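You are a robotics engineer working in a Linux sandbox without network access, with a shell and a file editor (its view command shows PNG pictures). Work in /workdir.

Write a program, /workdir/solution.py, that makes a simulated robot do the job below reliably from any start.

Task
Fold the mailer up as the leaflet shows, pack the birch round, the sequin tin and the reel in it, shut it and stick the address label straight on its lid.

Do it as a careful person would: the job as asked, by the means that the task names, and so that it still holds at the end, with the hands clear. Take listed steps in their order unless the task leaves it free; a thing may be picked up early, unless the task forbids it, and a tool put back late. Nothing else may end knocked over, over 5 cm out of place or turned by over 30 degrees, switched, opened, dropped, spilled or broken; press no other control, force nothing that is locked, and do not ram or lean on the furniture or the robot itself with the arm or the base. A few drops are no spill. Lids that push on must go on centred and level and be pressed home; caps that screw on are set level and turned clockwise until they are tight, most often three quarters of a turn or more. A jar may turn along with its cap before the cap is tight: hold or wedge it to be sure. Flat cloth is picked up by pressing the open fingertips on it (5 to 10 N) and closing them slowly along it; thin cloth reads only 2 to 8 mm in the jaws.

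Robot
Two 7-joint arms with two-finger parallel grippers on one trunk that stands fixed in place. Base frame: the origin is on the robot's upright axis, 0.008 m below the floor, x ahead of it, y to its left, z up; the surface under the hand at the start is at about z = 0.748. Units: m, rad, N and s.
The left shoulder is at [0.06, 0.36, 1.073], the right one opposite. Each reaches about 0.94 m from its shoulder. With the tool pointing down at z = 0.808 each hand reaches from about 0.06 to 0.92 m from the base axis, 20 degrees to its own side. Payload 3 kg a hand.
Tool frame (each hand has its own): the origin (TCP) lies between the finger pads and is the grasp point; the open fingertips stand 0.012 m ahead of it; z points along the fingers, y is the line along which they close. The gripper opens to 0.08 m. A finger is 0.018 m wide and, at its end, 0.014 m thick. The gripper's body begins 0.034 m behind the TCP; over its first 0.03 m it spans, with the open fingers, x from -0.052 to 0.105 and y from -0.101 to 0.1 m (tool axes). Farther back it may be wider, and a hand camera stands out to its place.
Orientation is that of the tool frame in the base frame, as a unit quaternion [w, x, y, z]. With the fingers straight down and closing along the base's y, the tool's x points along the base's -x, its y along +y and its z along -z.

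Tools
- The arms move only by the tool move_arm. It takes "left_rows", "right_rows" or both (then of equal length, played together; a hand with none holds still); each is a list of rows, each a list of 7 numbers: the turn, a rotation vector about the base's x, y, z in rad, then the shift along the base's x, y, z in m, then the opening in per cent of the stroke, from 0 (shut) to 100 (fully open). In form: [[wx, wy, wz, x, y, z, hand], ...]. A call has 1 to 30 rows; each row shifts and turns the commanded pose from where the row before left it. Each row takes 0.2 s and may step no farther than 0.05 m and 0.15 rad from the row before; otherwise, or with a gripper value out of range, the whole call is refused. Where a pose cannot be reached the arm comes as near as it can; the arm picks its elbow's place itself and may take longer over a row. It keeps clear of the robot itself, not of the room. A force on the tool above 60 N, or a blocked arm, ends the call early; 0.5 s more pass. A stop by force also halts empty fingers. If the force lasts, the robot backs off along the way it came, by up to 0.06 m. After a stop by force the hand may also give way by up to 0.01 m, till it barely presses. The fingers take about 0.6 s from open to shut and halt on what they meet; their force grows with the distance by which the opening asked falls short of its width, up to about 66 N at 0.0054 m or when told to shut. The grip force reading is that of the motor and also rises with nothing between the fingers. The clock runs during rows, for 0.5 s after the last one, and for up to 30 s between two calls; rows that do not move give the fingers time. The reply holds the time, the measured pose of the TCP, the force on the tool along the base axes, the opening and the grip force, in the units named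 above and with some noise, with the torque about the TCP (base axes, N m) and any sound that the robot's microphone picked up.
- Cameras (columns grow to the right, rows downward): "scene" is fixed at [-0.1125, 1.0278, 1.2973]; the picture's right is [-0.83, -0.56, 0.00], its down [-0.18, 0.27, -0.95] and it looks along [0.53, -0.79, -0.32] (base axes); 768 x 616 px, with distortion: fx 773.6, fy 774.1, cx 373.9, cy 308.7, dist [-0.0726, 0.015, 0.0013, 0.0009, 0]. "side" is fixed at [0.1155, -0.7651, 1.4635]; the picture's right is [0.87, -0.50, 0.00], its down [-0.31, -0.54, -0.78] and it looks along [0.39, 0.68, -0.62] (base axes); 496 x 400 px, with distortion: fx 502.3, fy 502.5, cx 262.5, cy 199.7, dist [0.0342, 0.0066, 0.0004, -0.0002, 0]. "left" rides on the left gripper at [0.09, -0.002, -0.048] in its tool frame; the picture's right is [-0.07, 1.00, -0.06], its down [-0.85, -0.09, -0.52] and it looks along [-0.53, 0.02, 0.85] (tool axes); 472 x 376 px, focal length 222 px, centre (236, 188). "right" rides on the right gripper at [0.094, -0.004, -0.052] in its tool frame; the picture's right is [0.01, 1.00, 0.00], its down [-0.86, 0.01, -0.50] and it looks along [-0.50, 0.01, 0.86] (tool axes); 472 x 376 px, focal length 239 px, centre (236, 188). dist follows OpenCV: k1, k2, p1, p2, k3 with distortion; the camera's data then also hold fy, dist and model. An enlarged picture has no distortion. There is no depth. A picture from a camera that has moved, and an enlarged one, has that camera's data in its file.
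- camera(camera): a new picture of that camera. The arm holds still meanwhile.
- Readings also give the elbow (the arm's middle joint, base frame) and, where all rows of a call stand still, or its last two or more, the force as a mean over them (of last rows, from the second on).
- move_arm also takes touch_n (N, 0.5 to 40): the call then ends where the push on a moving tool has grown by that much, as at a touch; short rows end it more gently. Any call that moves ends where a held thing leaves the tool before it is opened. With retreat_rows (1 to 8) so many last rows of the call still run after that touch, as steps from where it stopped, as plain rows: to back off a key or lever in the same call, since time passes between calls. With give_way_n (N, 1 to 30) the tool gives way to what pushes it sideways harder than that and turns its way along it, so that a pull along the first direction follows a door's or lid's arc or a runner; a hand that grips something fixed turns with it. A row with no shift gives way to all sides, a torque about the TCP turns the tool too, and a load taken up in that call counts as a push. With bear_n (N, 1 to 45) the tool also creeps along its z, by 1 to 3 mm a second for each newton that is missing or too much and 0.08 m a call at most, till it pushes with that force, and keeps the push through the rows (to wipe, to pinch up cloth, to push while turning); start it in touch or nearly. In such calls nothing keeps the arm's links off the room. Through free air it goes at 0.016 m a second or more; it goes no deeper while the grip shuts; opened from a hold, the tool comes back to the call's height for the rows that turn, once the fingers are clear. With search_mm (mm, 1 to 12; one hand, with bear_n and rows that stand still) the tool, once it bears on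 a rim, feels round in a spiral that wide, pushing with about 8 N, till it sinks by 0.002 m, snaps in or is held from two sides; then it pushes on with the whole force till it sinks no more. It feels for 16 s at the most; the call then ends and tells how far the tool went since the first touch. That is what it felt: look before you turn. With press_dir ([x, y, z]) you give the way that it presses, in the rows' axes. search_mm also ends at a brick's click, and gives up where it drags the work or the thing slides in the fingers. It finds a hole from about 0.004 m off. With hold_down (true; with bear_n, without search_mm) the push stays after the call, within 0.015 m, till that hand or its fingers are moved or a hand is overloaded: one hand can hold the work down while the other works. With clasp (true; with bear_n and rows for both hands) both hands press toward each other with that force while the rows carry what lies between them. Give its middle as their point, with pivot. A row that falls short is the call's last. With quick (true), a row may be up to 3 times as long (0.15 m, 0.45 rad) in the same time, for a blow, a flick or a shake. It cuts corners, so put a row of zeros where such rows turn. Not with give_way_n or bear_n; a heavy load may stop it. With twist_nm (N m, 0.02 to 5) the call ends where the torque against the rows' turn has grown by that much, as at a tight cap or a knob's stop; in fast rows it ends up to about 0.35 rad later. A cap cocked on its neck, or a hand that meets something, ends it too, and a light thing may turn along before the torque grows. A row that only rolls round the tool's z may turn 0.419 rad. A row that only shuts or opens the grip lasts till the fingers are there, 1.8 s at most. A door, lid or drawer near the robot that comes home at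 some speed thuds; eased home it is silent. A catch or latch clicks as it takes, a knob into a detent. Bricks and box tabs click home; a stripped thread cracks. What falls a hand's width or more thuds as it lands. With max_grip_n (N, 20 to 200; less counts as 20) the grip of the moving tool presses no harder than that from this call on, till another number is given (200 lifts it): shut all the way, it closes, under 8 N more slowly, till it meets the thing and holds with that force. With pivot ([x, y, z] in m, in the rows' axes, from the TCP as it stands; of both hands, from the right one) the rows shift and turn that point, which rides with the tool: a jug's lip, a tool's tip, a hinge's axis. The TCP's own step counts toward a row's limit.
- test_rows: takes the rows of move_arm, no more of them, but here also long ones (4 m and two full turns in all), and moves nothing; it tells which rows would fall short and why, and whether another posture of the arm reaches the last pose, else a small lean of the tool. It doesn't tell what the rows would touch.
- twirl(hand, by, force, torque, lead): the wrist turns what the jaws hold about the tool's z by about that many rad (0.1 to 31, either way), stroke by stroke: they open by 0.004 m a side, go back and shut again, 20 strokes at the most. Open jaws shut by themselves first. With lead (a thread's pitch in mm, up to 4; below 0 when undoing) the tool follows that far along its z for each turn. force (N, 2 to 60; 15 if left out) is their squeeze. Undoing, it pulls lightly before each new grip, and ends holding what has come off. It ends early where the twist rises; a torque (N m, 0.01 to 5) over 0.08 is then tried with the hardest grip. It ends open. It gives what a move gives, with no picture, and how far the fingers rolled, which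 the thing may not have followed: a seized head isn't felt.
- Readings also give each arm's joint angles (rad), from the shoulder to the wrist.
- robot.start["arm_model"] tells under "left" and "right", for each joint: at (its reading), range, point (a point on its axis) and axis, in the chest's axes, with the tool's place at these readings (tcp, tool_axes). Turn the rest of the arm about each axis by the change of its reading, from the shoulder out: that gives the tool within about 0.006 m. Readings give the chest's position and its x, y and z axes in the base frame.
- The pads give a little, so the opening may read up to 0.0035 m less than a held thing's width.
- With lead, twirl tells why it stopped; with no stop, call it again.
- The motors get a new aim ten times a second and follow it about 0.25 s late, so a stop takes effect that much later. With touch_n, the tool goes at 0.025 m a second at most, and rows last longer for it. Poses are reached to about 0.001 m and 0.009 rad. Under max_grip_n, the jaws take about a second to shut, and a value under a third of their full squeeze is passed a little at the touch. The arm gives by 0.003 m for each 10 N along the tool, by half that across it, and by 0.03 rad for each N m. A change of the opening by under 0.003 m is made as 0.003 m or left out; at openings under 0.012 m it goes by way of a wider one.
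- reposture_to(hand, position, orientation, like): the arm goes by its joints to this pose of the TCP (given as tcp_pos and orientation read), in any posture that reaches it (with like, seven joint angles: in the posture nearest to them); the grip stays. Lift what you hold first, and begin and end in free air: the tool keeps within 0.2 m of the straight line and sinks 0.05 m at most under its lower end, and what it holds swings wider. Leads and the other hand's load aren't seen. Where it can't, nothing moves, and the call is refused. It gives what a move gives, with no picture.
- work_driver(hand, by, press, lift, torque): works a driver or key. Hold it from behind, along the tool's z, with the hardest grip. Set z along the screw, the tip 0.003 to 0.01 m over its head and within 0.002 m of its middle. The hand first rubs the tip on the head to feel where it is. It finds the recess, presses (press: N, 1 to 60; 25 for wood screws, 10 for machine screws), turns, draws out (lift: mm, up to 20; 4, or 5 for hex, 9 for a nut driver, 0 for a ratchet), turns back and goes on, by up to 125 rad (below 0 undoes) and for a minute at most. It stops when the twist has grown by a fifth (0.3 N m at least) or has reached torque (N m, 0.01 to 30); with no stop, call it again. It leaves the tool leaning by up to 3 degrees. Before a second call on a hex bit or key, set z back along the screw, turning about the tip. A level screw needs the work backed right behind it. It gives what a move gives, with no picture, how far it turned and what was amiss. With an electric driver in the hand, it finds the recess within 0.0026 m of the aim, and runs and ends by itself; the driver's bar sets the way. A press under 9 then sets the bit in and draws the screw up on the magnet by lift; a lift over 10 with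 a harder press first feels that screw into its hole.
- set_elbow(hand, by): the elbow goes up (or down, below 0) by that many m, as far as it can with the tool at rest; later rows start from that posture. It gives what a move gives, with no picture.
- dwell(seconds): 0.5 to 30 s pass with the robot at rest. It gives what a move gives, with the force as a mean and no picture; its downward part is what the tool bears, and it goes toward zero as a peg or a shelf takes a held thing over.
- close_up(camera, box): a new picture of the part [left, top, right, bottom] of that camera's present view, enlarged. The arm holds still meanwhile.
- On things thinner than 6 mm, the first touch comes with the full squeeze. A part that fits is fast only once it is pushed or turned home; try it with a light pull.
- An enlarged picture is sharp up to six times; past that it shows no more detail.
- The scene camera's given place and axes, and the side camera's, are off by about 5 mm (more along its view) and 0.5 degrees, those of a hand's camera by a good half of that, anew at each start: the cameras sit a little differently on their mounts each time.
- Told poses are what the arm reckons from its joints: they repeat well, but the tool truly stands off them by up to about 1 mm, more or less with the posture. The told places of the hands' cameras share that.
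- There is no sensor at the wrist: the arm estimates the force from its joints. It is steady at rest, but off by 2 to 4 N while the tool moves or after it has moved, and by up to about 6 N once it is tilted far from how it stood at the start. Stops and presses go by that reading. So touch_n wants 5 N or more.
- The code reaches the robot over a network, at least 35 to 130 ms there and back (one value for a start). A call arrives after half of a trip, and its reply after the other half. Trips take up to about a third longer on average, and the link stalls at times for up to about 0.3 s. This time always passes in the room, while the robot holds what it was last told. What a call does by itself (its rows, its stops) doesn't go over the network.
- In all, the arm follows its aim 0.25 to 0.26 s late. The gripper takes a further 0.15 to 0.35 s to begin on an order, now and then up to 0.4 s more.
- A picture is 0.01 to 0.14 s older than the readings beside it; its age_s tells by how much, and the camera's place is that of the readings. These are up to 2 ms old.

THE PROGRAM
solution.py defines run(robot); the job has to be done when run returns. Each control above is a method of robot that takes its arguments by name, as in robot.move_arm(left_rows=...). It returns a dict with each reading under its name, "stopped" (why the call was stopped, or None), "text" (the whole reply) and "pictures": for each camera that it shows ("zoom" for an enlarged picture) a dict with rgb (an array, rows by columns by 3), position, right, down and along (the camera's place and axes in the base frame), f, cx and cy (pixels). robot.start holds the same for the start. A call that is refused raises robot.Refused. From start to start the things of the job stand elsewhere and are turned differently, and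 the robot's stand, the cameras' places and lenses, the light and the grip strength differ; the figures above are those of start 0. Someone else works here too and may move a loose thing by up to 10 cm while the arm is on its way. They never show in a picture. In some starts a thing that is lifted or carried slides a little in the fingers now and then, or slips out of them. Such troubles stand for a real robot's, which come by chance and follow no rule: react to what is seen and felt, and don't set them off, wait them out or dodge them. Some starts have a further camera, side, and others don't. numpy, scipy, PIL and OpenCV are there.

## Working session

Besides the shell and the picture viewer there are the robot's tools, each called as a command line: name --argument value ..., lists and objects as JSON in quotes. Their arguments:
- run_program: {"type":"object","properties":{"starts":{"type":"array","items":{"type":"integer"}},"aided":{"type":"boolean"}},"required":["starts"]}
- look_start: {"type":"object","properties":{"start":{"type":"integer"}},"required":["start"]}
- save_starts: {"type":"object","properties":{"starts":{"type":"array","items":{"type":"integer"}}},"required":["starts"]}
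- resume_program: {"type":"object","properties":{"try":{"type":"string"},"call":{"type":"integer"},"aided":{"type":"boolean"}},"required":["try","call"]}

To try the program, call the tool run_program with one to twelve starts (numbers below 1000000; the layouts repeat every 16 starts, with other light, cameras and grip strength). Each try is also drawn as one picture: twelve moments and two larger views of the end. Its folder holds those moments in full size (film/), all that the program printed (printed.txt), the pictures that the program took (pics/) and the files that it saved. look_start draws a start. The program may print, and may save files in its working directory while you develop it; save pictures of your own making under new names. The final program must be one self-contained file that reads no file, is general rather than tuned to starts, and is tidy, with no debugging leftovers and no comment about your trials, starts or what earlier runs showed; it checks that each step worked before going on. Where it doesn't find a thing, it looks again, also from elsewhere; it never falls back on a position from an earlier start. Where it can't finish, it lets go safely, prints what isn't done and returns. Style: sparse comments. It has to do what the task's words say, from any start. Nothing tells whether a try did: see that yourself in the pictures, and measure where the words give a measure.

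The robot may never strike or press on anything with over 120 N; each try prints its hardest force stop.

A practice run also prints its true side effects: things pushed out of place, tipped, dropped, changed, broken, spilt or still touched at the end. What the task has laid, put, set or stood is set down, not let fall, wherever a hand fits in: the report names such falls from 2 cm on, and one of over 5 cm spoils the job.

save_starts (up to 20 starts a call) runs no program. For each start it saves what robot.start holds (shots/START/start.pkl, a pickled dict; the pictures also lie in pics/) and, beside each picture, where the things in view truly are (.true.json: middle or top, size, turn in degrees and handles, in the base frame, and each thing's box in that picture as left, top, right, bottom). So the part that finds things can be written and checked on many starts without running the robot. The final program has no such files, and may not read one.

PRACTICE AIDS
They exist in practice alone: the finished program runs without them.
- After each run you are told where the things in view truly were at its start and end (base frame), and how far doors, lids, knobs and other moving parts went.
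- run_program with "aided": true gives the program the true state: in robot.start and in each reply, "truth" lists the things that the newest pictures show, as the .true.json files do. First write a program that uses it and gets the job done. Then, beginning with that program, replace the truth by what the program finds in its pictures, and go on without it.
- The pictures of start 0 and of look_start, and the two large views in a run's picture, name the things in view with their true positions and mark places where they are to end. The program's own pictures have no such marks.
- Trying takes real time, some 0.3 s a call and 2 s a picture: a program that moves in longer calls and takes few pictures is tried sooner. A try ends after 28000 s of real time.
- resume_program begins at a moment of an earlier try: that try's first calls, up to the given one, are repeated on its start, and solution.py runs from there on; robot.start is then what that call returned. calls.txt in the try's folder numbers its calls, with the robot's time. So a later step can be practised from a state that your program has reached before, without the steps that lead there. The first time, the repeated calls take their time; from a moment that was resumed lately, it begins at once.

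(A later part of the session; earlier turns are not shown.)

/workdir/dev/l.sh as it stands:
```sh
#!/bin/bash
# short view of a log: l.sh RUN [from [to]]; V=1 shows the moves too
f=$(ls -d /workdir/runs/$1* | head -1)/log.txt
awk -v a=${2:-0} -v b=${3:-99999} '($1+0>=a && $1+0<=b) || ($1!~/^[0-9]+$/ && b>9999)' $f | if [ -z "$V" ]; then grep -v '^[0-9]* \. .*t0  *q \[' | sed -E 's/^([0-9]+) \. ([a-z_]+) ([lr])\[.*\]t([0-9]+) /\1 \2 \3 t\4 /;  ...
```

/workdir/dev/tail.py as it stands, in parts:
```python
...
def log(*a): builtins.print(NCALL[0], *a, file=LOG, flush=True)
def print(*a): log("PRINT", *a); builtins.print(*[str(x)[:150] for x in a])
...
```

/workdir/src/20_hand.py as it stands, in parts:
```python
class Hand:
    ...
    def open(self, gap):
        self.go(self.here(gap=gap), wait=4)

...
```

run_program --starts '[96,97,98,99,100,101,102,103]' --aided true

```text
start 96: the program ran to its end; ended at 1103 s after 480 calls; force stops 0; side effects: none; picture: runs/063_start96/film.png
truly, at the start (base frame, m): mailer middle [0.575, -0.023, 0.749], turned 170.0 degrees; birch round middle [0.485, 0.205, 0.765], turned 154.0 degrees; mailer inside top [0.574, -0.027, 0.751], turned 170.0 degrees; sequin tin middle [0.51, 0.287, 0.766], turned -8.0 degrees; reel middle [0.557, 0.351, 0.765], turned -3.0 degrees; address label middle [0.499, -0.47, 0.823], turned -100.0 degrees; mailer back wall middle [0.558, -0.118, 0.749], turned to -0.0 degrees (shut 90.0, open 0.0); mailer lid middle [0.542, -0.211, 0.749], turned to 0.0 degrees (shut 90.0, open 0.0); mailer right back ear middle [0.438, -0.095, 0.749], turned to 0.0 degrees (shut 90.0, open 0.0); mailer right lid wing middle [0.431, -0.192, 0.749], turned to 0.0 degrees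 (shut 90.0, open 0.0); goods board middle [0.529, 0.282, 0.753], turned -21.0 degrees; mailer left back ear middle [0.679, -0.138, 0.749], turned to 0.0 degrees (shut 90.0, open 0.0); mailer right outer wall middle [0.444, 0.0, 0.749], turned to -0.0 degrees (shut 90.0, open 0.0); mailer left lid wing middle [0.653, -0.231, 0.749], turned to 0.0 degrees (shut 90.0, open 0.0); mailer tuck flap middle [0.526, -0.3, 0.749], turned to -0.0 degrees (shut 90.0, open 0.0); mailer right wall top middle [0.407, 0.006, 0.749], turned to 0.0 degrees (shut 90.0, open 0.0)
truly, at the end (base frame, m): mailer middle [0.498, 0.012, 0.749], turned -84.0 degrees; birch round middle [0.473, 0.052, 0.759], turned 135.0 degrees; mailer inside top [0.502, 0.012, 0.751], turned -84.0 degrees; sequin tin middle [0.48, -0.036, 0.76], turned -12.0 degrees; reel middle [0.513, 0.01, 0.759], turned 8.0 degrees; address label middle [0.503, -0.009, 0.828], turned -84.0 degrees; goods board middle [0.529, 0.282, 0.753], turned -21.0 degrees; label feeder middle [0.525, -0.474, 0.785], turned -100.0 degrees; mailer left wall top middle [0.488, 0.107, 0.819], turned to 87.7 degrees (shut 90.0, open 0.0); mailer right wall top middle [0.508, -0.083, 0.819], turned to 87.8 degrees (shut 90.0, open 0.0); mailer right front ear middle [0.474, -0.086, 0.783], turned to 89.5 degrees (shut 90.0, open 0.0); mailer left front ear middle [0.454, 0.103, 0.783], turned to 89.5 degrees (shut 90.0, open 0.0); mailer left lid wing middle [0.486, 0.097, 0.801], turned to 92.1 degrees (shut 90.0, open 0.0); mailer left outer wall middle [0.488, 0.11, 0.784], turned to 89.6 degrees (shut 90.0, open 0.0); mailer right lid wing middle [0.504, -0.075, 0.801], turned to 89.2 degrees (shut 90.0, open 0.0); mailer left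 inner wall middle [0.488, 0.103, 0.785], turned to 91.7 degrees (shut 90.0, open 0.0)
truly, parts that move: mailer back wall turns from 90 (shut) to 0 (open) degrees: -0 at the start, -0.1 to 90.8 on the way, 90.8 at the end; mailer lid turns from 90 (shut) to 0 (open) degrees: 0 at the start, -77.4 to 91.5 on the way, 81.9 at the end; mailer right back ear turns from 90 (shut) to 0 (open) degrees: 0 at the start, 0 to 144.5 on the way, 89.6 at the end; mailer right lid wing turns from 90 (shut) to 0 (open) degrees: 0 at the start, 0 to 156 on the way, 89.2 at the end; mailer left back ear turns from 90 (shut) to 0 (open) degrees: 0 at the start, 0 to 143.6 on the way, 89.6 at the end; mailer right outer wall turns from 90 (shut) to 0 (open) degrees: -0 at the start, -0 to 90.5 on the way, 89.6 at the end; mailer left lid wing turns from 90 (shut) to 0 (open) degrees: 0 at the start, 0 to 155.6 on the way, 92.1 at the end; mailer tuck flap turns from 90 (shut) to 0 (open) degrees: -0 at the start, -0 to 144.1 on the way, 96.7 at the end
creasing the front ear: the right hand fell short

start 97: the program ran to its end; ended at 1036 s after 435 calls; force stops 0; side effects: none; picture: runs/063_start97/film.png
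truly, at the start (base frame, m): mailer middle [0.507, -0.033, 0.748], turned -124.0 degrees; birch round middle [0.665, 0.251, 0.763], turned 33.0 degrees; mailer inside top [0.51, -0.035, 0.749], turned -124.0 degrees; sequin tin middle [0.591, 0.293, 0.763], turned -99.0 degrees; reel middle [0.491, 0.292, 0.763], turned -59.0 degrees; address label middle [0.444, -0.402, 0.821], turned -96.0 degrees; mailer right back ear middle [0.517, -0.187, 0.748], turned to 0.0 degrees (shut 90.0, open 0.0); mailer right lid wing middle [0.602, -0.233, 0.748], turned to 0.0 degrees (shut 90.0, open 0.0); mailer right outer wall middle [0.433, -0.143, 0.748], turned to 0.0 degrees (shut 90.0, open 0.0); mailer right wall top middle [0.411, -0.174, 0.748], turned to 0.0 degrees (shut 90.0, open 0.0); mailer back wall middle [0.587, -0.087, 0.748], turned to -0.0 degrees (shut 90.0, open 0.0); mailer right inner wall middle [0.39, -0.205, 0.748], turned to 0.0 degrees (shut 90.0, open 0.0); goods board middle [0.589, 0.283, 0.75], turned 80.0 degrees; mailer lid middle [0.665, -0.139, 0.748], turned to 0.0 degrees (shut 90.0, open 0.0); label feeder middle [0.47, -0.405, 0.784], turned -96.0 degrees; mailer tuck flap middle [0.74, -0.19, 0.748], turned to -0.0 degrees (shut 90.0, open 0.0)
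truly, at the end (base frame, m): mailer middle [0.486, 0.011, 0.748], turned -91.0 degrees; birch round middle [0.467, 0.054, 0.757], turned 36.0 degrees; mailer inside top [0.49, 0.011, 0.749], turned -91.0 degrees; sequin tin middle [0.459, -0.033, 0.758], turned -95.0 degrees; reel middle [0.498, 0.007, 0.757], turned -57.0 degrees; address label middle [0.487, -0.009, 0.828], turned -91.0 degrees; label feeder middle [0.47, -0.405, 0.784], turned -96.0 degrees; mailer right wall top middle [0.484, -0.084, 0.817], turned to 87.7 degrees (shut 90.0, open 0.0); mailer left wall top middle [0.489, 0.106, 0.817], turned to 88.3 degrees (shut 90.0, open 0.0); goods board middle [0.588, 0.283, 0.75], turned 80.0 degrees; mailer right lid wing middle [0.481, -0.077, 0.801], turned to 89.2 degrees (shut 90.0, open 0.0); mailer right front ear middle [0.45, -0.084, 0.781], turned to 89.5 degrees (shut 90.0, open 0.0); mailer left front ear middle [0.454, 0.107, 0.781], turned to 89.5 degrees (shut 90.0, open 0.0); mailer left lid wing middle [0.485, 0.097, 0.801], turned to 91.5 degrees (shut 90.0, open 0.0); mailer right outer wall middle [0.484, -0.088, 0.782], turned to 89.6 degrees (shut 90.0, open 0.0); mailer left outer wall middle [0.489, 0.109, 0.782], turned to 89.6 degrees (shut 90.0, open 0.0)
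truly, parts that move: mailer right back ear turns from 90 (shut) to 0 (open) degrees: 0 at the start, 0 to 145 on the way, 89.6 at the end; mailer right lid wing turns from 90 (shut) to 0 (open) degrees: 0 at the start, 0 to 156.3 on the way, 89.2 at the end; mailer right outer wall turns from 90 (shut) to 0 (open) degrees: 0 at the start, 0 to 90.5 on the way, 89.6 at the end; mailer right wall top turns from 90 (shut) to 0 (open) degrees: 0 at the start, 0 to 88.9 on the way, 87.7 at the end; mailer back wall turns from 90 (shut) to 0 (open) degrees: -0 at the start, -0.1 to 90.9 on the way, 90.8 at the end; mailer right inner wall turns from 90 (shut) to 0 (open) degrees: 0 at the start, 0 to 134.3 on the way, 91.7 at the end; mailer lid turns from 90 (shut) to 0 (open) degrees: 0 at the start, -77.7 to 91.5 on the way, 80.1 at the end; mailer tuck flap turns from 90 (shut) to 0 (open) degrees: -0 at the start, -0 to 144.6 on the way, 98 at the end

start 98: the program ran to its end; ended at 1063 s after 463 calls; force stops 0; side effects: none; picture: runs/063_start98/film.png
truly, at the start (base frame, m): mailer middle [0.483, -0.074, 0.75], turned -136.0 degrees; birch round middle [0.478, 0.324, 0.765], turned 5.0 degrees; mailer inside top [0.485, -0.077, 0.751], turned -136.0 degrees; sequin tin middle [0.575, 0.279, 0.765], turned -75.0 degrees; reel middle [0.651, 0.294, 0.766], turned 84.0 degrees; address label middle [0.453, -0.46, 0.823], turned -82.0 degrees; mailer lid middle [0.616, -0.21, 0.75], turned to 0.0 degrees (shut 90.0, open 0.0); mailer tuck flap middle [0.679, -0.275, 0.75], turned to -0.0 degrees (shut 90.0, open 0.0); mailer right lid wing middle [0.535, -0.29, 0.75], turned to 0.0 degrees (shut 90.0, open 0.0); mailer back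 wall middle [0.55, -0.143, 0.75], turned to -0.0 degrees (shut 90.0, open 0.0); mailer left lid wing middle [0.697, -0.132, 0.75], turned to 0.0 degrees (shut 90.0, open 0.0); mailer right back ear middle [0.461, -0.227, 0.75], turned to 0.0 degrees (shut 90.0, open 0.0); goods board middle [0.567, 0.285, 0.753], turned -101.0 degrees; mailer left front ear middle [0.504, 0.079, 0.75], turned to -0.0 degrees (shut 90.0, open 0.0); mailer left back ear middle [0.636, -0.056, 0.75], turned to 0.0 degrees (shut 90.0, open 0.0); label feeder middle [0.479, -0.457, 0.786], turned -82.0 degrees
truly, at the end (base frame, m): mailer middle [0.478, -0.021, 0.75], turned -95.0 degrees; birch round middle [0.462, 0.023, 0.759], turned 5.0 degrees; mailer inside top [0.482, -0.022, 0.751], turned -95.0 degrees; sequin tin middle [0.451, -0.066, 0.759], turned -75.0 degrees; reel middle [0.493, -0.024, 0.76], turned 83.0 degrees; address label middle [0.478, -0.044, 0.818], turned -95.0 degrees; label feeder middle [0.479, -0.457, 0.786], turned -82.0 degrees; goods board middle [0.567, 0.285, 0.753], turned -101.0 degrees; mailer right wall top middle [0.469, -0.116, 0.819], turned to 87.7 degrees (shut 90.0, open 0.0); mailer left wall top middle [0.486, 0.074, 0.819], turned to 87.7 degrees (shut 90.0, open 0.0); mailer left front ear middle [0.452, 0.077, 0.783], turned to 89.5 degrees (shut 90.0, open 0.0); mailer right outer wall middle [0.469, -0.119, 0.785], turned to 89.6 degrees (shut 90.0, open 0.0); mailer right front ear middle [0.435, -0.113, 0.783], turned to 89.5 degrees (shut 90.0, open 0.0); mailer left outer wall middle [0.486, 0.077, 0.785], turned to 89.6 degrees (shut 90.0, open 0.0); mailer right inner wall middle [0.47, -0.112, 0.785], turned to 91.7 degrees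 (shut 90.0, open 0.0); mailer right lid wing middle [0.471, -0.107, 0.791], turned to 92.0 degrees (shut 90.0, open 0.0)
truly, parts that move: mailer lid turns from 90 (shut) to 0 (open) degrees: 0 at the start, -75.4 to 91.4 on the way, 91.4 at the end; mailer tuck flap turns from 90 (shut) to 0 (open) degrees: -0 at the start, -0 to 143.9 on the way, 88.2 at the end; mailer right lid wing turns from 90 (shut) to 0 (open) degrees: 0 at the start, 0 to 155.6 on the way, 92 at the end; mailer back wall turns from 90 (shut) to 0 (open) degrees: -0 at the start, -0 to 91 on the way, 90.8 at the end; mailer left lid wing turns from 90 (shut) to 0 (open) degrees: 0 at the start, 0 to 155.7 on the way, 89.2 at the end; mailer right back ear turns from 90 (shut) to 0 (open) degrees: 0 at the start, 0 to 144.1 on the way, 89.6 at the end; mailer left front ear turns from 90 (shut) to 0 (open) degrees: -0 at the start, -56 to 142.5 on the way, 89.5 at the end; mailer left back ear turns from 90 (shut) to 0 (open) degrees: 0 at the start, 0 to 144.9 on the way, 89.6 at the end
creasing the front ear: the right hand fell short
creasing the front ear: the right hand fell short

start 99: the program ran to its end; ended at 696 s after 268 calls; force stops 1, the hardest at 70 N; side effects: post box front is still touched; picture: runs/063_start99/film.png
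truly, at the start (base frame, m): mailer middle [0.418, 0.022, 0.743], turned -72.0 degrees; birch round middle [0.579, 0.367, 0.759], turned -135.0 degrees; mailer inside top [0.422, 0.024, 0.745], turned -72.0 degrees; sequin tin middle [0.49, 0.406, 0.759], turned 164.0 degrees; reel middle [0.414, 0.447, 0.758], turned -114.0 degrees; address label middle [0.517, -0.366, 0.817], turned -85.0 degrees; goods board middle [0.508, 0.391, 0.746], turned 68.0 degrees; mailer right back ear middle [0.546, -0.065, 0.743], turned to 0.0 degrees (shut 90.0, open 0.0); mailer right outer wall middle [0.459, -0.104, 0.743], turned to 0.0 degrees (shut 90.0, open 0.0); mailer back wall middle [0.509, 0.052, 0.743], turned to -0.0 degrees (shut 90.0, open 0.0); mailer right wall top middle [0.471, -0.14, 0.743], turned to 0.0 degrees (shut 90.0, open 0.0); mailer right inner wall middle [0.482, -0.175, 0.743], turned to 0.0 degrees (shut 90.0, open 0.0); mailer right front ear middle [0.366, -0.123, 0.743], turned to -0.0 degrees (shut 90.0, open 0.0); mailer right lid wing middle [0.634, -0.026, 0.743], turned to 0.0 degrees (shut 90.0, open 0.0); mailer front wall middle [0.327, -0.007, 0.743], turned to 0.0 degrees (shut 90.0, open 0.0); mailer lid middle [0.599, 0.081, 0.743], turned to -0.0 degrees (shut 90.0, open 0.0)
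truly, at the end (base frame, m): mailer middle [0.445, 0.0, 0.75], turned -95.0 degrees; birch round middle [0.579, 0.367, 0.759], turned -135.0 degrees; mailer inside top [0.45, -0.001, 0.751], turned -95.0 degrees; sequin tin middle [0.49, 0.406, 0.759], turned 164.0 degrees; reel middle [0.414, 0.447, 0.758], turned -114.0 degrees; address label middle [0.517, -0.366, 0.817], turned -85.0 degrees; mailer right front ear middle [0.404, -0.095, 0.789], turned to 83.9 degrees (shut 90.0, open 0.0); mailer front wall middle [0.385, 0.005, 0.79], turned to 84.6 degrees (shut 90.0, open 0.0); mailer right outer wall middle [0.437, -0.125, 0.771], turned to 39.2 degrees (shut 90.0, open 0.0); mailer right inner wall middle [0.442, -0.137, 0.83], turned to 24.1 degrees (shut 90.0, open 0.0); mailer right wall top middle [0.437, -0.152, 0.796], turned to 53.2 degrees (shut 90.0, open 0.0); mailer right back ear middle [0.511, -0.103, 0.785], turned to 85.0 degrees (shut 90.0, open 0.0); mailer left front ear middle [0.42, 0.1, 0.789], turned to 84.0 degrees (shut 90.0, open 0.0); mailer back wall middle [0.535, -0.008, 0.763], turned to 39.4 degrees (shut 90.0, open 0.0); mailer left lid wing middle [0.634, 0.071, 0.8], turned to 89.8 degrees (shut 90.0, open 0.0); mailer left back ear middle [0.527, 0.091, 0.785], turned to 84.8 degrees (shut 90.0, open 0.0)
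truly, parts that move: mailer right back ear turns from 90 (shut) to 0 (open) degrees: 0 at the start, 0 to 144.9 on the way, 85 at the end; mailer right outer wall turns from 90 (shut) to 0 (open) degrees: 0 at the start, 0 to 87.3 on the way, 39.2 at the end; mailer back wall turns from 90 (shut) to 0 (open) degrees: -0 at the start, -0.1 to 88.8 on the way, 39.4 at the end; mailer right wall top turns from 90 (shut) to 0 (open) degrees: 0 at the start, 0 to 72.8 on the way, 53.2 at the end; mailer right inner wall turns from 90 (shut) to 0 (open) degrees: 0 at the start, 0 to 88 on the way, 24.1 at the end; mailer right front ear turns from 90 (shut) to 0 (open) degrees: -0 at the start, -61.1 to 142.2 on the way, 83.9 at the end; mailer right lid wing turns from 90 (shut) to 0 (open) degrees: 0 at the start, 0 to 156.1 on the way, 92.5 at the end; mailer front wall turns from 90 (shut) to 0 (open) degrees: 0 at the start, 0 to 155.8 on the way, 84.6 at the end
locking the first side wall: stopped in row 10 (right hand): the force on the tool passed its limit at 70 N (the readings are from after the stop); th
locking the first side wall: the mailer does not look as expected
locking the first side wall: it found no way there; nothing moved
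Gave up at locking the first side wall. Not done: fold the mailer, pack the goods, shut the lid, stick the label on.
The hands could not be parked: the left hand fell short

start 100: the program ran to its end; ended at 1278 s after 566 calls; force stops 0; side effects: none; picture: runs/063_start100/film.png
truly, at the start (base frame, m): mailer middle [0.448, -0.058, 0.734], turned -92.0 degrees; birch round middle [0.649, 0.358, 0.749], turned -47.0 degrees; mailer inside top [0.452, -0.058, 0.736], turned -92.0 degrees; sequin tin middle [0.57, 0.342, 0.75], turned -123.0 degrees; reel middle [0.507, 0.307, 0.75], turned 167.0 degrees; address label middle [0.462, -0.363, 0.808], turned -97.0 degrees; mailer right lid wing middle [0.635, -0.177, 0.734], turned to 0.0 degrees (shut 90.0, open 0.0); mailer right back ear middle [0.538, -0.183, 0.734], turned to 0.0 degrees (shut 90.0, open 0.0); mailer lid middle [0.638, -0.064, 0.734], turned to -0.0 degrees (shut 90.0, open 0.0); mailer back wall middle [0.544, -0.061, 0.734], turned to -0.0 degrees (shut 90.0, open 0.0); mailer left inner wall middle [0.455, 0.15, 0.734], turned to 0.0 degrees (shut 90.0, open 0.0); mailer tuck flap middle [0.729, -0.067, 0.734], turned to -0.0 degrees (shut 90.0, open 0.0); mailer right outer wall middle [0.443, -0.19, 0.734], turned to 0.0 degrees (shut 90.0, open 0.0); goods board middle [0.588, 0.319, 0.737], turned 117.0 degrees; mailer right wall top middle [0.442, -0.228, 0.734], turned to 0.0 degrees (shut 90.0, open 0.0); label feeder middle [0.487, -0.367, 0.77], turned -97.0 degrees
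truly, at the end (base frame, m): mailer middle [0.48, 0.002, 0.734], turned -89.0 degrees; birch round middle [0.459, 0.042, 0.744], turned -46.0 degrees; mailer inside top [0.484, 0.002, 0.736], turned -89.0 degrees; sequin tin middle [0.457, -0.045, 0.744], turned -123.0 degrees; reel middle [0.494, -0.001, 0.745], turned 167.0 degrees; address label middle [0.481, -0.016, 0.81], turned -89.0 degrees; label feeder middle [0.487, -0.367, 0.77], turned -97.0 degrees; goods board middle [0.588, 0.319, 0.737], turned 117.0 degrees; mailer right wall top middle [0.481, -0.093, 0.804], turned to 87.4 degrees (shut 90.0, open 0.0); mailer left wall top middle [0.478, 0.097, 0.804], turned to 87.9 degrees (shut 90.0, open 0.0); mailer right front ear middle [0.447, -0.094, 0.768], turned to 89.5 degrees (shut 90.0, open 0.0); mailer left front ear middle [0.444, 0.096, 0.768], turned to 89.5 degrees (shut 90.0, open 0.0); mailer right lid wing middle [0.48, -0.086, 0.782], turned to 89.2 degrees (shut 90.0, open 0.0); mailer right outer wall middle [0.481, -0.097, 0.769], turned to 89.6 degrees (shut 90.0, open 0.0); mailer left outer wall middle [0.478, 0.1, 0.769], turned to 89.6 degrees (shut 90.0, open 0.0); mailer left lid wing middle [0.477, 0.088, 0.782], turned to 92.5 degrees (shut 90.0, open 0.0)
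truly, parts that move: mailer right lid wing turns from 90 (shut) to 0 (open) degrees: 0 at the start, 0 to 156.2 on the way, 89.2 at the end; mailer right back ear turns from 90 (shut) to 0 (open) degrees: 0 at the start, 0 to 144.4 on the way, 89.6 at the end; mailer lid turns from 90 (shut) to 0 (open) degrees: -0 at the start, -75.5 to 91.5 on the way, 84.9 at the end; mailer back wall turns from 90 (shut) to 0 (open) degrees: -0 at the start, -0.2 to 91 on the way, 90.7 at the end; mailer left inner wall turns from 90 (shut) to 0 (open) degrees: 0 at the start, 0 to 136.5 on the way, 91.5 at the end; mailer tuck flap turns from 90 (shut) to 0 (open) degrees: -0 at the start, -0 to 143.3 on the way, 94.3 at the end; mailer right outer wall turns from 90 (shut) to 0 (open) degrees: 0 at the start, 0 to 90.5 on the way, 89.6 at the end; mailer right wall top turns from 90 (shut) to 0 (open) degrees: 0 at the start, 0 to 88.9 on the way, 87.4 at the end
folding the front wall: the mailer does not look as expected
folding the front wall: the mailer does not look as expected
pressing the label down: it is not seen lying straight on the lid
pressing the label down: it is not seen lying straight on the lid
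pressing the label down: it is not seen lying straight on the lid
Gave up at pressing the label down. Not done: stick the label on.

start 101: the program ran to its end; ended at 90 s after 54 calls; force stops 0; side effects: post box is still touched; post box front is still touched; post box lid is still touched; picture: runs/063_start101/film.png
truly, at the start (base frame, m): mailer middle [0.522, 0.213, 0.751], turned -161.0 degrees; birch round middle [0.486, 0.455, 0.766], turned 70.0 degrees; mailer inside top [0.523, 0.209, 0.752], turned -161.0 degrees; sequin tin middle [0.566, 0.461, 0.766], turned 172.0 degrees; reel middle [0.631, 0.481, 0.766], turned 67.0 degrees; address label middle [0.646, -0.224, 0.824], turned -59.0 degrees; mailer right back ear middle [0.436, 0.084, 0.751], turned to 0.0 degrees (shut 90.0, open 0.0); mailer right front ear middle [0.375, 0.263, 0.751], turned to -0.0 degrees (shut 90.0, open 0.0); mailer front wall middle [0.491, 0.303, 0.751], turned to 0.0 degrees (shut 90.0, open 0.0); mailer right lid wing middle [0.476, -0.004, 0.751], turned to 0.0 degrees (shut 90.0, open 0.0); goods board middle [0.561, 0.479, 0.753], turned -79.0 degrees; mailer right wall top middle [0.36, 0.158, 0.751], turned to -0.0 degrees (shut 90.0, open 0.0); mailer right outer wall middle [0.396, 0.17, 0.751], turned to -0.0 degrees (shut 90.0, open 0.0); mailer right inner wall middle [0.325, 0.146, 0.751], turned to -0.0 degrees (shut 90.0, open 0.0); mailer back wall middle [0.553, 0.121, 0.751], turned to -0.0 degrees (shut 90.0, open 0.0); mailer lid middle [0.583, 0.032, 0.751], turned to 0.0 degrees (shut 90.0, open 0.0)
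truly, at the end (base frame, m): mailer middle [0.525, 0.211, 0.754], turned -160.0 degrees; birch round middle [0.486, 0.455, 0.766], turned 70.0 degrees; mailer inside top [0.526, 0.207, 0.755], turned -160.0 degrees; sequin tin middle [0.566, 0.461, 0.766], turned 172.0 degrees; reel middle [0.631, 0.481, 0.766], turned 67.0 degrees; address label middle [0.646, -0.224, 0.824], turned -59.0 degrees; mailer back wall middle [0.557, 0.121, 0.751], turned to 2.9 degrees (shut 90.0, open 0.0); mailer right front ear middle [0.395, 0.21, 0.785], turned to 0.0 degrees (shut 90.0, open 0.0); mailer front wall middle [0.51, 0.251, 0.785], turned to 120.5 degrees (shut 90.0, open 0.0); mailer left back ear middle [0.672, 0.164, 0.751], turned to 0.0 degrees (shut 90.0, open 0.0); mailer lid middle [0.589, 0.032, 0.751], turned to 0.0 degrees (shut 90.0, open 0.0); mailer right outer wall middle [0.399, 0.166, 0.754], turned to 0.7 degrees (shut 90.0, open 0.0); mailer left lid wing middle [0.695, 0.07, 0.751], turned to 0.1 degrees (shut 90.0, open 0.0); mailer left outer wall middle [0.65, 0.256, 0.754], turned to 0.8 degrees (shut 90.0, open 0.0); mailer right wall top middle [0.364, 0.153, 0.755], turned to -0.0 degrees (shut 90.0, open 0.0); mailer right back ear middle [0.441, 0.081, 0.751], turned to 0.0 degrees (shut 90.0, open 0.0)
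truly, parts that move: mailer right back ear turns from 90 (shut) to 0 (open) degrees: 0 at the start, 0 to 0 on the way, 0 at the end; mailer right front ear turns from 90 (shut) to 0 (open) degrees: -0 at the start, -0 to -0 on the way, 0 at the end; mailer front wall turns from 90 (shut) to 0 (open) degrees: 0 at the start, 0 to 120.5 on the way, 120.5 at the end; mailer right lid wing turns from 90 (shut) to 0 (open) degrees: 0 at the start, 0 to 0 on the way, 0 at the end; mailer right wall top turns from 90 (shut) to 0 (open) degrees: -0 at the start, -0 to -0 on the way, -0 at the end; mailer right outer wall turns from 90 (shut) to 0 (open) degrees: -0 at the start, -0 to 0.8 on the way, 0.7 at the end; mailer right inner wall turns from 90 (shut) to 0 (open) degrees: -0 at the start, -0 to -0 on the way, -0 at the end; mailer back wall turns from 90 (shut) to 0 (open) degrees: -0 at the start, -0 to 3.9 on the way, 2.9 at the end
folding the front wall: the left hand fell short
folding the front wall: the left hand fell short
folding the front wall: the left hand fell short
Gave up at folding the front wall. Not done: fold the mailer, pack the goods, shut the lid, stick the label on.
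The hands could not be parked: the left hand fell short

start 102: the program ran to its end; ended at 838 s after 324 calls; force stops 0; side effects: none; picture: runs/063_start102/film.png
truly, at the start (base frame, m): mailer middle [0.595, -0.121, 0.747], turned -104.0 degrees; birch round middle [0.786, 0.267, 0.763], turned -108.0 degrees; mailer inside top [0.599, -0.122, 0.749], turned -104.0 degrees; sequin tin middle [0.804, 0.346, 0.763], turned 124.0 degrees; reel middle [0.776, 0.152, 0.763], turned -89.0 degrees; address label middle [0.594, -0.47, 0.821], turned -65.0 degrees; mailer right back ear middle [0.657, -0.263, 0.747], turned to 0.0 degrees (shut 90.0, open 0.0); mailer right outer wall middle [0.563, -0.25, 0.747], turned to 0.0 degrees (shut 90.0, open 0.0); mailer back wall middle [0.688, -0.145, 0.747], turned to -0.0 degrees (shut 90.0, open 0.0); mailer right wall top middle [0.553, -0.287, 0.747], turned to 0.0 degrees (shut 90.0, open 0.0); mailer left front ear middle [0.533, 0.021, 0.747], turned to -0.0 degrees (shut 90.0, open 0.0); mailer left inner wall middle [0.646, 0.08, 0.747], turned to 0.0 degrees (shut 90.0, open 0.0); mailer right lid wing middle [0.753, -0.278, 0.747], turned to 0.0 degrees (shut 90.0, open 0.0); mailer right inner wall middle [0.544, -0.323, 0.747], turned to 0.0 degrees (shut 90.0, open 0.0); mailer left wall top middle [0.637, 0.044, 0.747], turned to 0.0 degrees (shut 90.0, open 0.0); mailer lid middle [0.78, -0.168, 0.747], turned to -0.0 degrees (shut 90.0, open 0.0)
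truly, at the end (base frame, m): mailer middle [0.562, -0.115, 0.767], turned -113.0 degrees; birch round middle [0.79, 0.273, 0.763], turned -107.0 degrees; mailer inside top [0.566, -0.117, 0.767], turned -113.0 degrees; sequin tin middle [0.806, 0.352, 0.763], turned 125.0 degrees; reel middle [0.783, 0.158, 0.763], turned -88.0 degrees; address label middle [0.594, -0.47, 0.821], turned -65.0 degrees; mailer right inner wall middle [0.491, -0.3, 0.791], turned to 42.4 degrees (shut 90.0, open 0.0); label feeder middle [0.618, -0.459, 0.783], turned -65.0 degrees; mailer right wall top middle [0.495, -0.272, 0.768], turned to 2.5 degrees (shut 90.0, open 0.0); mailer right outer wall middle [0.51, -0.237, 0.767], turned to 0.7 degrees (shut 90.0, open 0.0); mailer right front ear middle [0.504, -0.197, 0.807], turned to 83.2 degrees (shut 90.0, open 0.0); mailer left front ear middle [0.582, -0.017, 0.807], turned to 83.7 degrees (shut 90.0, open 0.0); mailer left inner wall middle [0.648, 0.064, 0.79], turned to 44.0 degrees (shut 90.0, open 0.0); mailer right back ear middle [0.595, -0.235, 0.786], turned to 84.6 degrees (shut 90.0, open 0.0); mailer left wall top middle [0.63, 0.042, 0.767], turned to 0.7 degrees (shut 90.0, open 0.0); mailer left outer wall middle [0.615, 0.007, 0.767], turned to -0.0 degrees (shut 90.0, open 0.0)
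truly, parts that move: mailer right back ear turns from 90 (shut) to 0 (open) degrees: 0 at the start, 0 to 143.6 on the way, 84.6 at the end; mailer right outer wall turns from 90 (shut) to 0 (open) degrees: 0 at the start, 0 to 6 on the way, 0.7 at the end; mailer back wall turns from 90 (shut) to 0 (open) degrees: -0 at the start, -0 to 86.6 on the way, 41 at the end; mailer right wall top turns from 90 (shut) to 0 (open) degrees: 0 at the start, 0 to 14.4 on the way, 2.5 at the end; mailer left front ear turns from 90 (shut) to 0 (open) degrees: -0 at the start, -56.5 to 141.9 on the way, 83.7 at the end; mailer left inner wall turns from 90 (shut) to 0 (open) degrees: 0 at the start, 0 to 79.2 on the way, 44 at the end; mailer right lid wing turns from 90 (shut) to 0 (open) degrees: 0 at the start, 0 to 155.6 on the way, 92.1 at the end; mailer right inner wall turns from 90 (shut) to 0 (open) degrees: 0 at the start, 0 to 75.9 on the way, 42.4 at the end
creasing the flap: the finger came down on the card
creasing the flap: the finger came down on the card
locking the first side wall: the mailer does not look as expected
locking the first side wall: the mailer does not look as expected
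locking the first side wall: stopped in row 4 (right hand): the held thing left the tool; the commanded pose is now the measured one
Gave up at locking the first side wall. Not done: fold the mailer, pack the goods, shut the lid, stick the label on.

start 103: the program ran to its end; ended at 93 s after 55 calls; force stops 0; side effects: post box is still touched; post box back is still touched; post box right side is still touched; post box right roll is still touched; picture: runs/063_start103/film.png
truly, at the start (base frame, m): mailer middle [0.497, -0.277, 0.736], turned -68.0 degrees; birch round middle [0.639, 0.214, 0.751], turned -86.0 degrees; mailer inside top [0.501, -0.276, 0.737], turned -68.0 degrees; sequin tin middle [0.464, 0.173, 0.752], turned -58.0 degrees; reel middle [0.557, 0.194, 0.752], turned 77.0 degrees; address label middle [0.413, -0.544, 0.81], turned -115.0 degrees; goods board middle [0.572, 0.185, 0.739], turned 100.0 degrees; mailer front wall middle [0.408, -0.312, 0.736], turned to 0.0 degrees (shut 90.0, open 0.0); mailer right front ear middle [0.454, -0.426, 0.736], turned to -0.0 degrees (shut 90.0, open 0.0); mailer right outer wall middle [0.546, -0.401, 0.736], turned to 0.0 degrees (shut 90.0, open 0.0); mailer right wall top middle [0.56, -0.436, 0.736], turned to 0.0 degrees (shut 90.0, open 0.0); mailer back wall middle [0.586, -0.242, 0.736], turned to -0.0 degrees (shut 90.0, open 0.0); mailer right back ear middle [0.63, -0.356, 0.736], turned to 0.0 degrees (shut 90.0, open 0.0); mailer right inner wall middle [0.573, -0.471, 0.736], turned to 0.0 degrees (shut 90.0, open 0.0); label feeder middle [0.437, -0.555, 0.772], turned -115.0 degrees; mailer left front ear middle [0.364, -0.198, 0.736], turned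 to -0.0 degrees (shut 90.0, open 0.0)
truly, at the end (base frame, m): mailer middle [0.503, -0.276, 0.736], turned -69.0 degrees; birch round middle [0.639, 0.214, 0.751], turned -86.0 degrees; mailer inside top [0.507, -0.275, 0.738], turned -69.0 degrees; sequin tin middle [0.464, 0.173, 0.752], turned -58.0 degrees; reel middle [0.557, 0.194, 0.752], turned 77.0 degrees; address label middle [0.413, -0.544, 0.81], turned -115.0 degrees; mailer right outer wall middle [0.55, -0.4, 0.736], turned to -0.0 degrees (shut 90.0, open 0.0); mailer right back ear middle [0.635, -0.357, 0.736], turned to 0.6 degrees (shut 90.0, open 0.0); mailer right wall top middle [0.564, -0.436, 0.736], turned to 0.1 degrees (shut 90.0, open 0.0); mailer left front ear middle [0.392, -0.187, 0.768], turned to 0.0 degrees (shut 90.0, open 0.0); mailer right inner wall middle [0.577, -0.471, 0.736], turned to -0.0 degrees (shut 90.0, open 0.0); mailer front wall middle [0.436, -0.302, 0.769], turned to 72.1 degrees (shut 90.0, open 0.0); mailer right front ear middle [0.48, -0.416, 0.768], turned to 0.0 degrees (shut 90.0, open 0.0); mailer left outer wall middle [0.456, -0.152, 0.736], turned to 0.0 degrees (shut 90.0, open 0.0); mailer back wall middle [0.593, -0.242, 0.736], turned to 0.0 degrees (shut 90.0, open 0.0); mailer left wall top middle [0.442, -0.116, 0.736], turned to -0.0 degrees (shut 90.0, open 0.0)
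truly, parts that move: mailer front wall turns from 90 (shut) to 0 (open) degrees: 0 at the start, 0 to 132.5 on the way, 72.1 at the end; mailer right front ear turns from 90 (shut) to 0 (open) degrees: -0 at the start, -0 to -0 on the way, 0 at the end; mailer right outer wall turns from 90 (shut) to 0 (open) degrees: 0 at the start, 0 to 0 on the way, -0 at the end; mailer right wall top turns from 90 (shut) to 0 (open) degrees: 0 at the start, 0 to 0.1 on the way, 0.1 at the end; mailer back wall turns from 90 (shut) to 0 (open) degrees: -0 at the start, -0 to -0 on the way, 0 at the end; mailer right back ear turns from 90 (shut) to 0 (open) degrees: 0 at the start, 0 to 0.6 on the way, 0.6 at the end; mailer right inner wall turns from 90 (shut) to 0 (open) degrees: 0 at the start, 0 to 0 on the way, -0 at the end; mailer left front ear turns from 90 (shut) to 0 (open) degrees: -0 at the start, -0 to -0 on the way, 0 at the end
folding the front wall: the left hand fell short
folding the front wall: the left hand fell short
folding the front wall: the left hand fell short
Gave up at folding the front wall. Not done: fold the mailer, pack the goods, shut the lid, stick the label on.
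The hands could not be parked: the left hand fell short
```

```bash
cd /workdir; ls runs | tail -9; V=1 dev/l.sh 063_start97 368 | cut -c1-170
```

```text
062_start10
063_start100
063_start101
063_start102
063_start103
063_start96
063_start97
063_start98
063_start99
368 . rise r[101.3 0.9 150.8] F[-2 2 -1] w60.1 M[485 14 -92]t0
368 == taking the label cpu 71
369 . travel r[453.6 -409.9 219.8] F[-2 1 2] w80.1 M[485 14 -92]t0
371 . travel r[464.4 -404.6 180. ] F[-1 0 1] w80.1 M[485 14 -92]t0
372 plate (76, 114, 75) [-0.3 -0.2 -0.3] [76.5 114.6 74.9]
373 . travel r[0.5 -15.7 149.8] F[-1 0 1] w80.1 M[485 14 -92]t0
374 . travel r[0.6 -15.6 135. ] F[0 -1 2] w80.1 M[485 14 -92]t0
375 plate (76, 114, 75) [-0.2 -0.4 -0.2] [76.1 113.8 75. ]
377 . take r[-0.3 -50. 74.2] F[0 0 1] w30.4 M[485 14 -92]t0
378 . take r[-0.1 -22.3 105.9] F[1 -2 1] w30.4 M[485 14 -92]t0
379 . take r[0.3 -33.4 97. ] F[0 -2 0] w0.0 M[485 14 -92]t0
380 . take r[-0.9 1. 194.7] F[1 -1 0] w0.0 M[485 14 -92]t0
381 plate (76, 114, 75) None None
382 . lay_label r[-0.9 30.8 214.2] F[-1 -2 3] w0.0 M[485 14 -92]t0
383 . travel r[19. 2.1 214. ] F[-1 -2 2] w0.0 M[485 14 -92]t0
384 . lay_label r[20.2 11.4 185.9] F[1 -1 1] w0.0 M[485 14 -92]t0
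385 . travel l[-148.6 74.2 214.9] F[-1 -3 1] w80.1 M[485 14 -92]t0
387 . travel l[-114.1 162.4 215.7] F[1 -2 0] w80.1 M[485 14 -92]t0
388 fit 0.70 err [-0.6 -0.6 0.4] TF:85/100
388 hanging (array([18.7, 59.9, 94.4]), np.float64(0.6520737856430747)) (array([18.7, 32.5, 145.7]), np.float64(0.5088609681049263), np.float64(95.69990397973982))
389 . lay_label r[20.7 11.7 185.9] F[1 -1 0] w0.0 M[485 14 -92]t0
390 . lay r[20.3 9.9 173.8] F[2 -1 0] w0.0 M[485 14 -92]t0
391 . lay r[19.8 -32.7 98.6] F[1 -1 2] w0.0 M[485 14 -91]t0 L=86 TF=94
392 . lay r[19.7 -32.7 98.6] F[0 -1 2] w0.0 M[486 14 -91]t0
393 . travel l[10.1 112.1 131.8] F[-1 -2 2] w60.6 M[486 14 -91]t0
394 . leave l[9.5 42.1 85.7] F[2 -2 3] w16.6 M[486 14 -91]t0
395 . leave l[9.6 42.5 77.8] F[0 -2 4] w0.0 M[486 14 -91]t0
396 . rise l[9.5 41.8 87.7] F[0 -2 3] w0.0 M[486 14 -91]t0
397 . leave l[8.6 12.2 87.2] F[-1 5 1] w0.0 M[484 14 -91]t0
398 . leave l[10.2 10.5 80.1] F[-1 -2 5] w0.0 M[485 14 -91]t0
399 . bear l[10.3 10.7 79.6] F[-2 -4 12] w0.0 M[485 14 -91]t0
400 . open r[20. -32.6 98.5] F[2 -1 0] w28.1 M[483 13 -91]t0 L=91 TF=88
401 . leave r[21.7 -83.8 99.3] F[-1 0 0] w28.1 M[483 13 -91]t0
402 . leave l[9.8 70.9 152.5] F[0 -2 2] w0.0 M[483 13 -91]t0 L=80 TF=98
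402 == pressing the label down cpu 72
403 . travel l[400.4 353.1 233.4] F[0 1 2] w0.0 M[483 13 -91]t0
404 . rise r[21.9 -83.9 130.3] F[0 -2 0] w28.1 M[483 13 -91]t0
405 . travel r[18.2 1.1 150.2] F[0 0 1] w80.1 M[483 13 -91]t0
406 fit 0.80 err [-0.9 -0. -0.4] TF:94/98
407 . approach r[20.2 1.7 150. ] F[0 -1 0] w80.1 M[483 13 -91]t0
408 . press_label r[20.3 43.6 79.2] F[-1 0 1] w54.3 M[483 13 -91]t0
409 . press_label r[19.5 43.6 73.7] F[-2 -1 3] w27.8 M[484 11 -92]t0 L=87 TF=93
411 . press_label r[20.8 43.1 113.9] F[0 0 0] w27.8 M[484 11 -92]t0 L=80 TF=98
412 . press_label r[20.9 1.2 79.1] F[-1 -1 2] w27.8 M[484 11 -92]t0 L=84 TF=95
413 . press_label r[20.8 0.7 70.8] F[-2 1 2] w27.8 M[484 11 -92]t0 L=91 TF=88
415 . press_label r[20.6 1.9 114.7] F[-1 -1 2] w27.8 M[484 11 -92]t0 L=80 TF=98
416 . press_label r[20.2 -27.9 79.6] F[0 -1 2] w27.8 M[485 11 -92]t0 L=85 TF=94
417 . press_label r[20.4 -28.2 69.6] F[-1 -2 2] w27.8 M[485 11 -92]t0 L=91 TF=88
419 . press_label r[20. -28.5 114.1] F[0 -1 0] w27.8 M[485 11 -92]t0 L=80 TF=98
420 . press_label r[19.8 -44.7 79.4] F[0 -1 1] w27.8 M[486 11 -91]t0 L=86 TF=94
421 . press_label r[19.8 -44.7 68.6] F[0 0 2] w27.8 M[486 11 -91]t0 L=91 TF=88
423 . press_label r[20.1 -44.6 115.4] F[-1 -1 2] w27.8 M[486 11 -91]t0 L=80 TF=98
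424 . rise r[20.4 -44.5 126.6] F[-1 -1 1] w27.8 M[486 11 -91]t0
425 . travel r[20. 41.9 170.7] F[-1 0 1] w80.1 M[486 11 -91]t0
426 fit 0.70 err [-0.8 -0.4 -0.5] TF:94/98
427 . approach r[18.9 41.2 169.4] F[-1 -2 2] w80.1 M[486 11 -91]t0
427 plate (76, 114, 72) [0.4 -0.6 -0.4] [81. 113.8 72.1]
429 . open l[-340. -93.7 233.5] F[0 -1 2] w15.1 M[486 11 -91]t0
430 . rise l[-339.8 -93.6 240.1] F[-1 -1 0] w15.1 M[486 11 -91]t0
432 . open r[19. 41.3 169.4] F[-1 -1 2] w80.1 M[486 11 -91]t0
433 . rise r[19.8 41. 240.6] F[-2 -1 0] w80.1 M[486 11 -91]t0
434 . travel r[399.6 -329.2 238.5] F[1 0 1] w80.1 M[486 11 -91]t0
435 . reposture r[400.1 -329.4 239.9] F[-1 2 2] w80.1 M[486 11 -91]t0
435 end cpu 73
```

View /workdir/runs/063_start97/film.png

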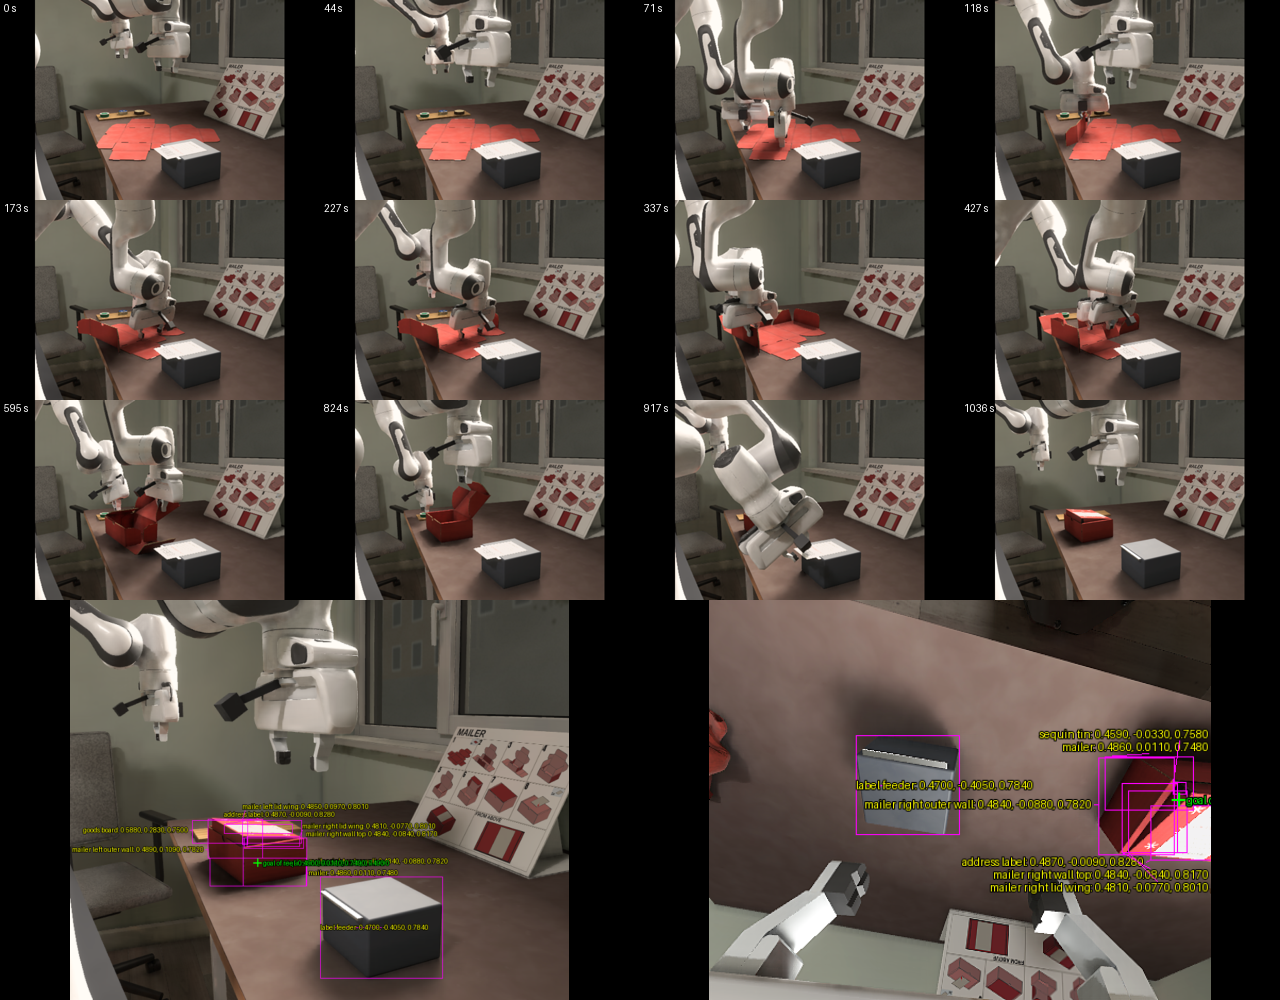

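```bash
cd /workdir; for s in 96 97 98 100; do echo "--- $s"; n=$(grep "== shutting" runs/063_start$s/log.txt | cut -d' ' -f1); m=$(grep "== taking the label" runs/063_start$s/log.txt | cut -d' ' -f1); grep -oE "^[0-9]+ | (L|TF)=-?[0-9]+" runs/063_start$s/log.txt | tr -d '\n' | sed -E 's/([0-9]+ )+([0-9]+  )/\2/g' | cut -c1-10 >/dev/null; python3 - <<E
import re
o=[]
for l in open('runs/063_start$s/log.txt'):
    m=re.findall(r' (?:L|TF)=-?\d+',l)
    if m and ' . ' in l and int(l.split()[0])<$n: o.append(l.split()[0]+':'+''.join(m))
print(' | '.join(o))
E
dev/l.sh 063_start$s $n $m | grep -v spot| cut -c1-150; done
```

```text
--- 96
71: TF=40 | 72: TF=19 | 73: TF=143 | 75: TF=85 | 236: L=-77 | 238: L=-62 | 262: L=-46 TF=82
381 discs | s1.00 r22 sequ [-0.1 0.2 -0.6] | s1.00 r23 reel [-0.6 1.1 1.7] | s1.00 r23 birc [0.1 -0.3 1.6]
381 == shutting the lid cpu 77
381 way 12 0.00
381 way 12 0.00
385 fit 0.83 err [0.9 -0.5 0.1] L:-49/-45
397 fit 0.69 err [0.4 0.4 -0.4] TF:85/82 RLW:92/88
402 fit 0.84 err [-1. 0.8 -0.1] L:-48/-45 RLW:92/88
405 shut l L=34 TF=86
406 shut l L=49 TF=112
407 shut l L=64
408 shut l L=82 TF=97
409 shut l L=91 TF=88
410 rise l L=80 TF=98
411 fit 0.89 err [-0.9 1.8 0.1] L:90/80 TF:83/98 RLW:92/89
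413 == taking the label cpu 87
--- 97
70: TF=40 | 71: TF=19 | 72: TF=144 | 74: TF=86 | 202: L=-77 | 204: L=-62 | 227: L=-49 | 228: L=-45 TF=83
347 discs | s1.00 r23 sequ [-1.9 0.1 0.3] | s1.00 r23 reel [-0.9 -0.2 0. ] | s1.00 r25 birc [-0.1 -0.5 0.5]
347 == shutting the lid cpu 62
352 fit 0.75 err [0. 0.2 0.6] TF:86/83 RLW:92/88
357 fit 0.86 err [-0.6 0. 0.3] RLW:92/88
360 shut l L=33 TF=86
361 shut l L=49 TF=113
362 shut l L=64
363 shut l L=81 TF=98
364 shut l L=92 TF=88
365 rise l L=77 TF=100
366 fit 0.75 err [-1. -2.4 -0.5] L:83/77 TF:85/100
368 == taking the label cpu 71
--- 98
69: TF=39 | 70: TF=19 | 71: TF=143 | 73: TF=85 | 229: L=-74 | 231: L=-60 | 255: L=-44 TF=81
375 discs | s1.00 r22 sequ [-0.6 -0.5 0.6] | s1.00 r24 reel [0.8 -0. -1.1] | s1.00 r26 birc [0.1 -0.5 1.6]
375 == shutting the lid cpu 77
379 fit 0.73 err [-0.1 -0.8 -0.1] TF:85/81
384 fit 0.83 err [-1.3 -1.4 -0. ] L:-47/-44
387 shut r L=36 TF=86
388 shut r L=51 TF=111
389 shut r L=65 TF=106
390 shut r L=81 TF=98
391 shut r L=91 TF=88
393 fit 0.84 err [-1.9 -1.7 0. ] L:85/91 TF:83/88
395 == taking the label cpu 86
--- 100
120: TF=40 | 121: TF=20 | 122: TF=143 | 124: TF=85 | 259: L=-74 | 261: L=-60 | 288: L=-63 | 289: L=-44 TF=81
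409 discs | s1.00 r22 sequ [-0.9 0.9 2. ] | s1.00 r25 reel [-0.3 -0.8 -1.5] | s1.00 r26 birc [-2. -1. 1.4]
409 == shutting the lid cpu 93
415 fit 0.67 err [-1.7 0.5 0. ] TF:85/81 RLW:93/88
420 fit 0.87 err [-1.4 1.7 -0.4] L:-47/-43 RLW:93/88
423 shut l L=34 TF=85
424 shut l L=49 TF=112
425 shut l L=64 TF=110
426 shut l L=83 TF=96
427 shut l L=91 TF=88
428 rise l L=80 TF=98
429 fit 0.81 err [-1.9 1.9 -0.2] L:90/80 TF:84/98 RLW:93/89
431 == taking the label cpu 104
```

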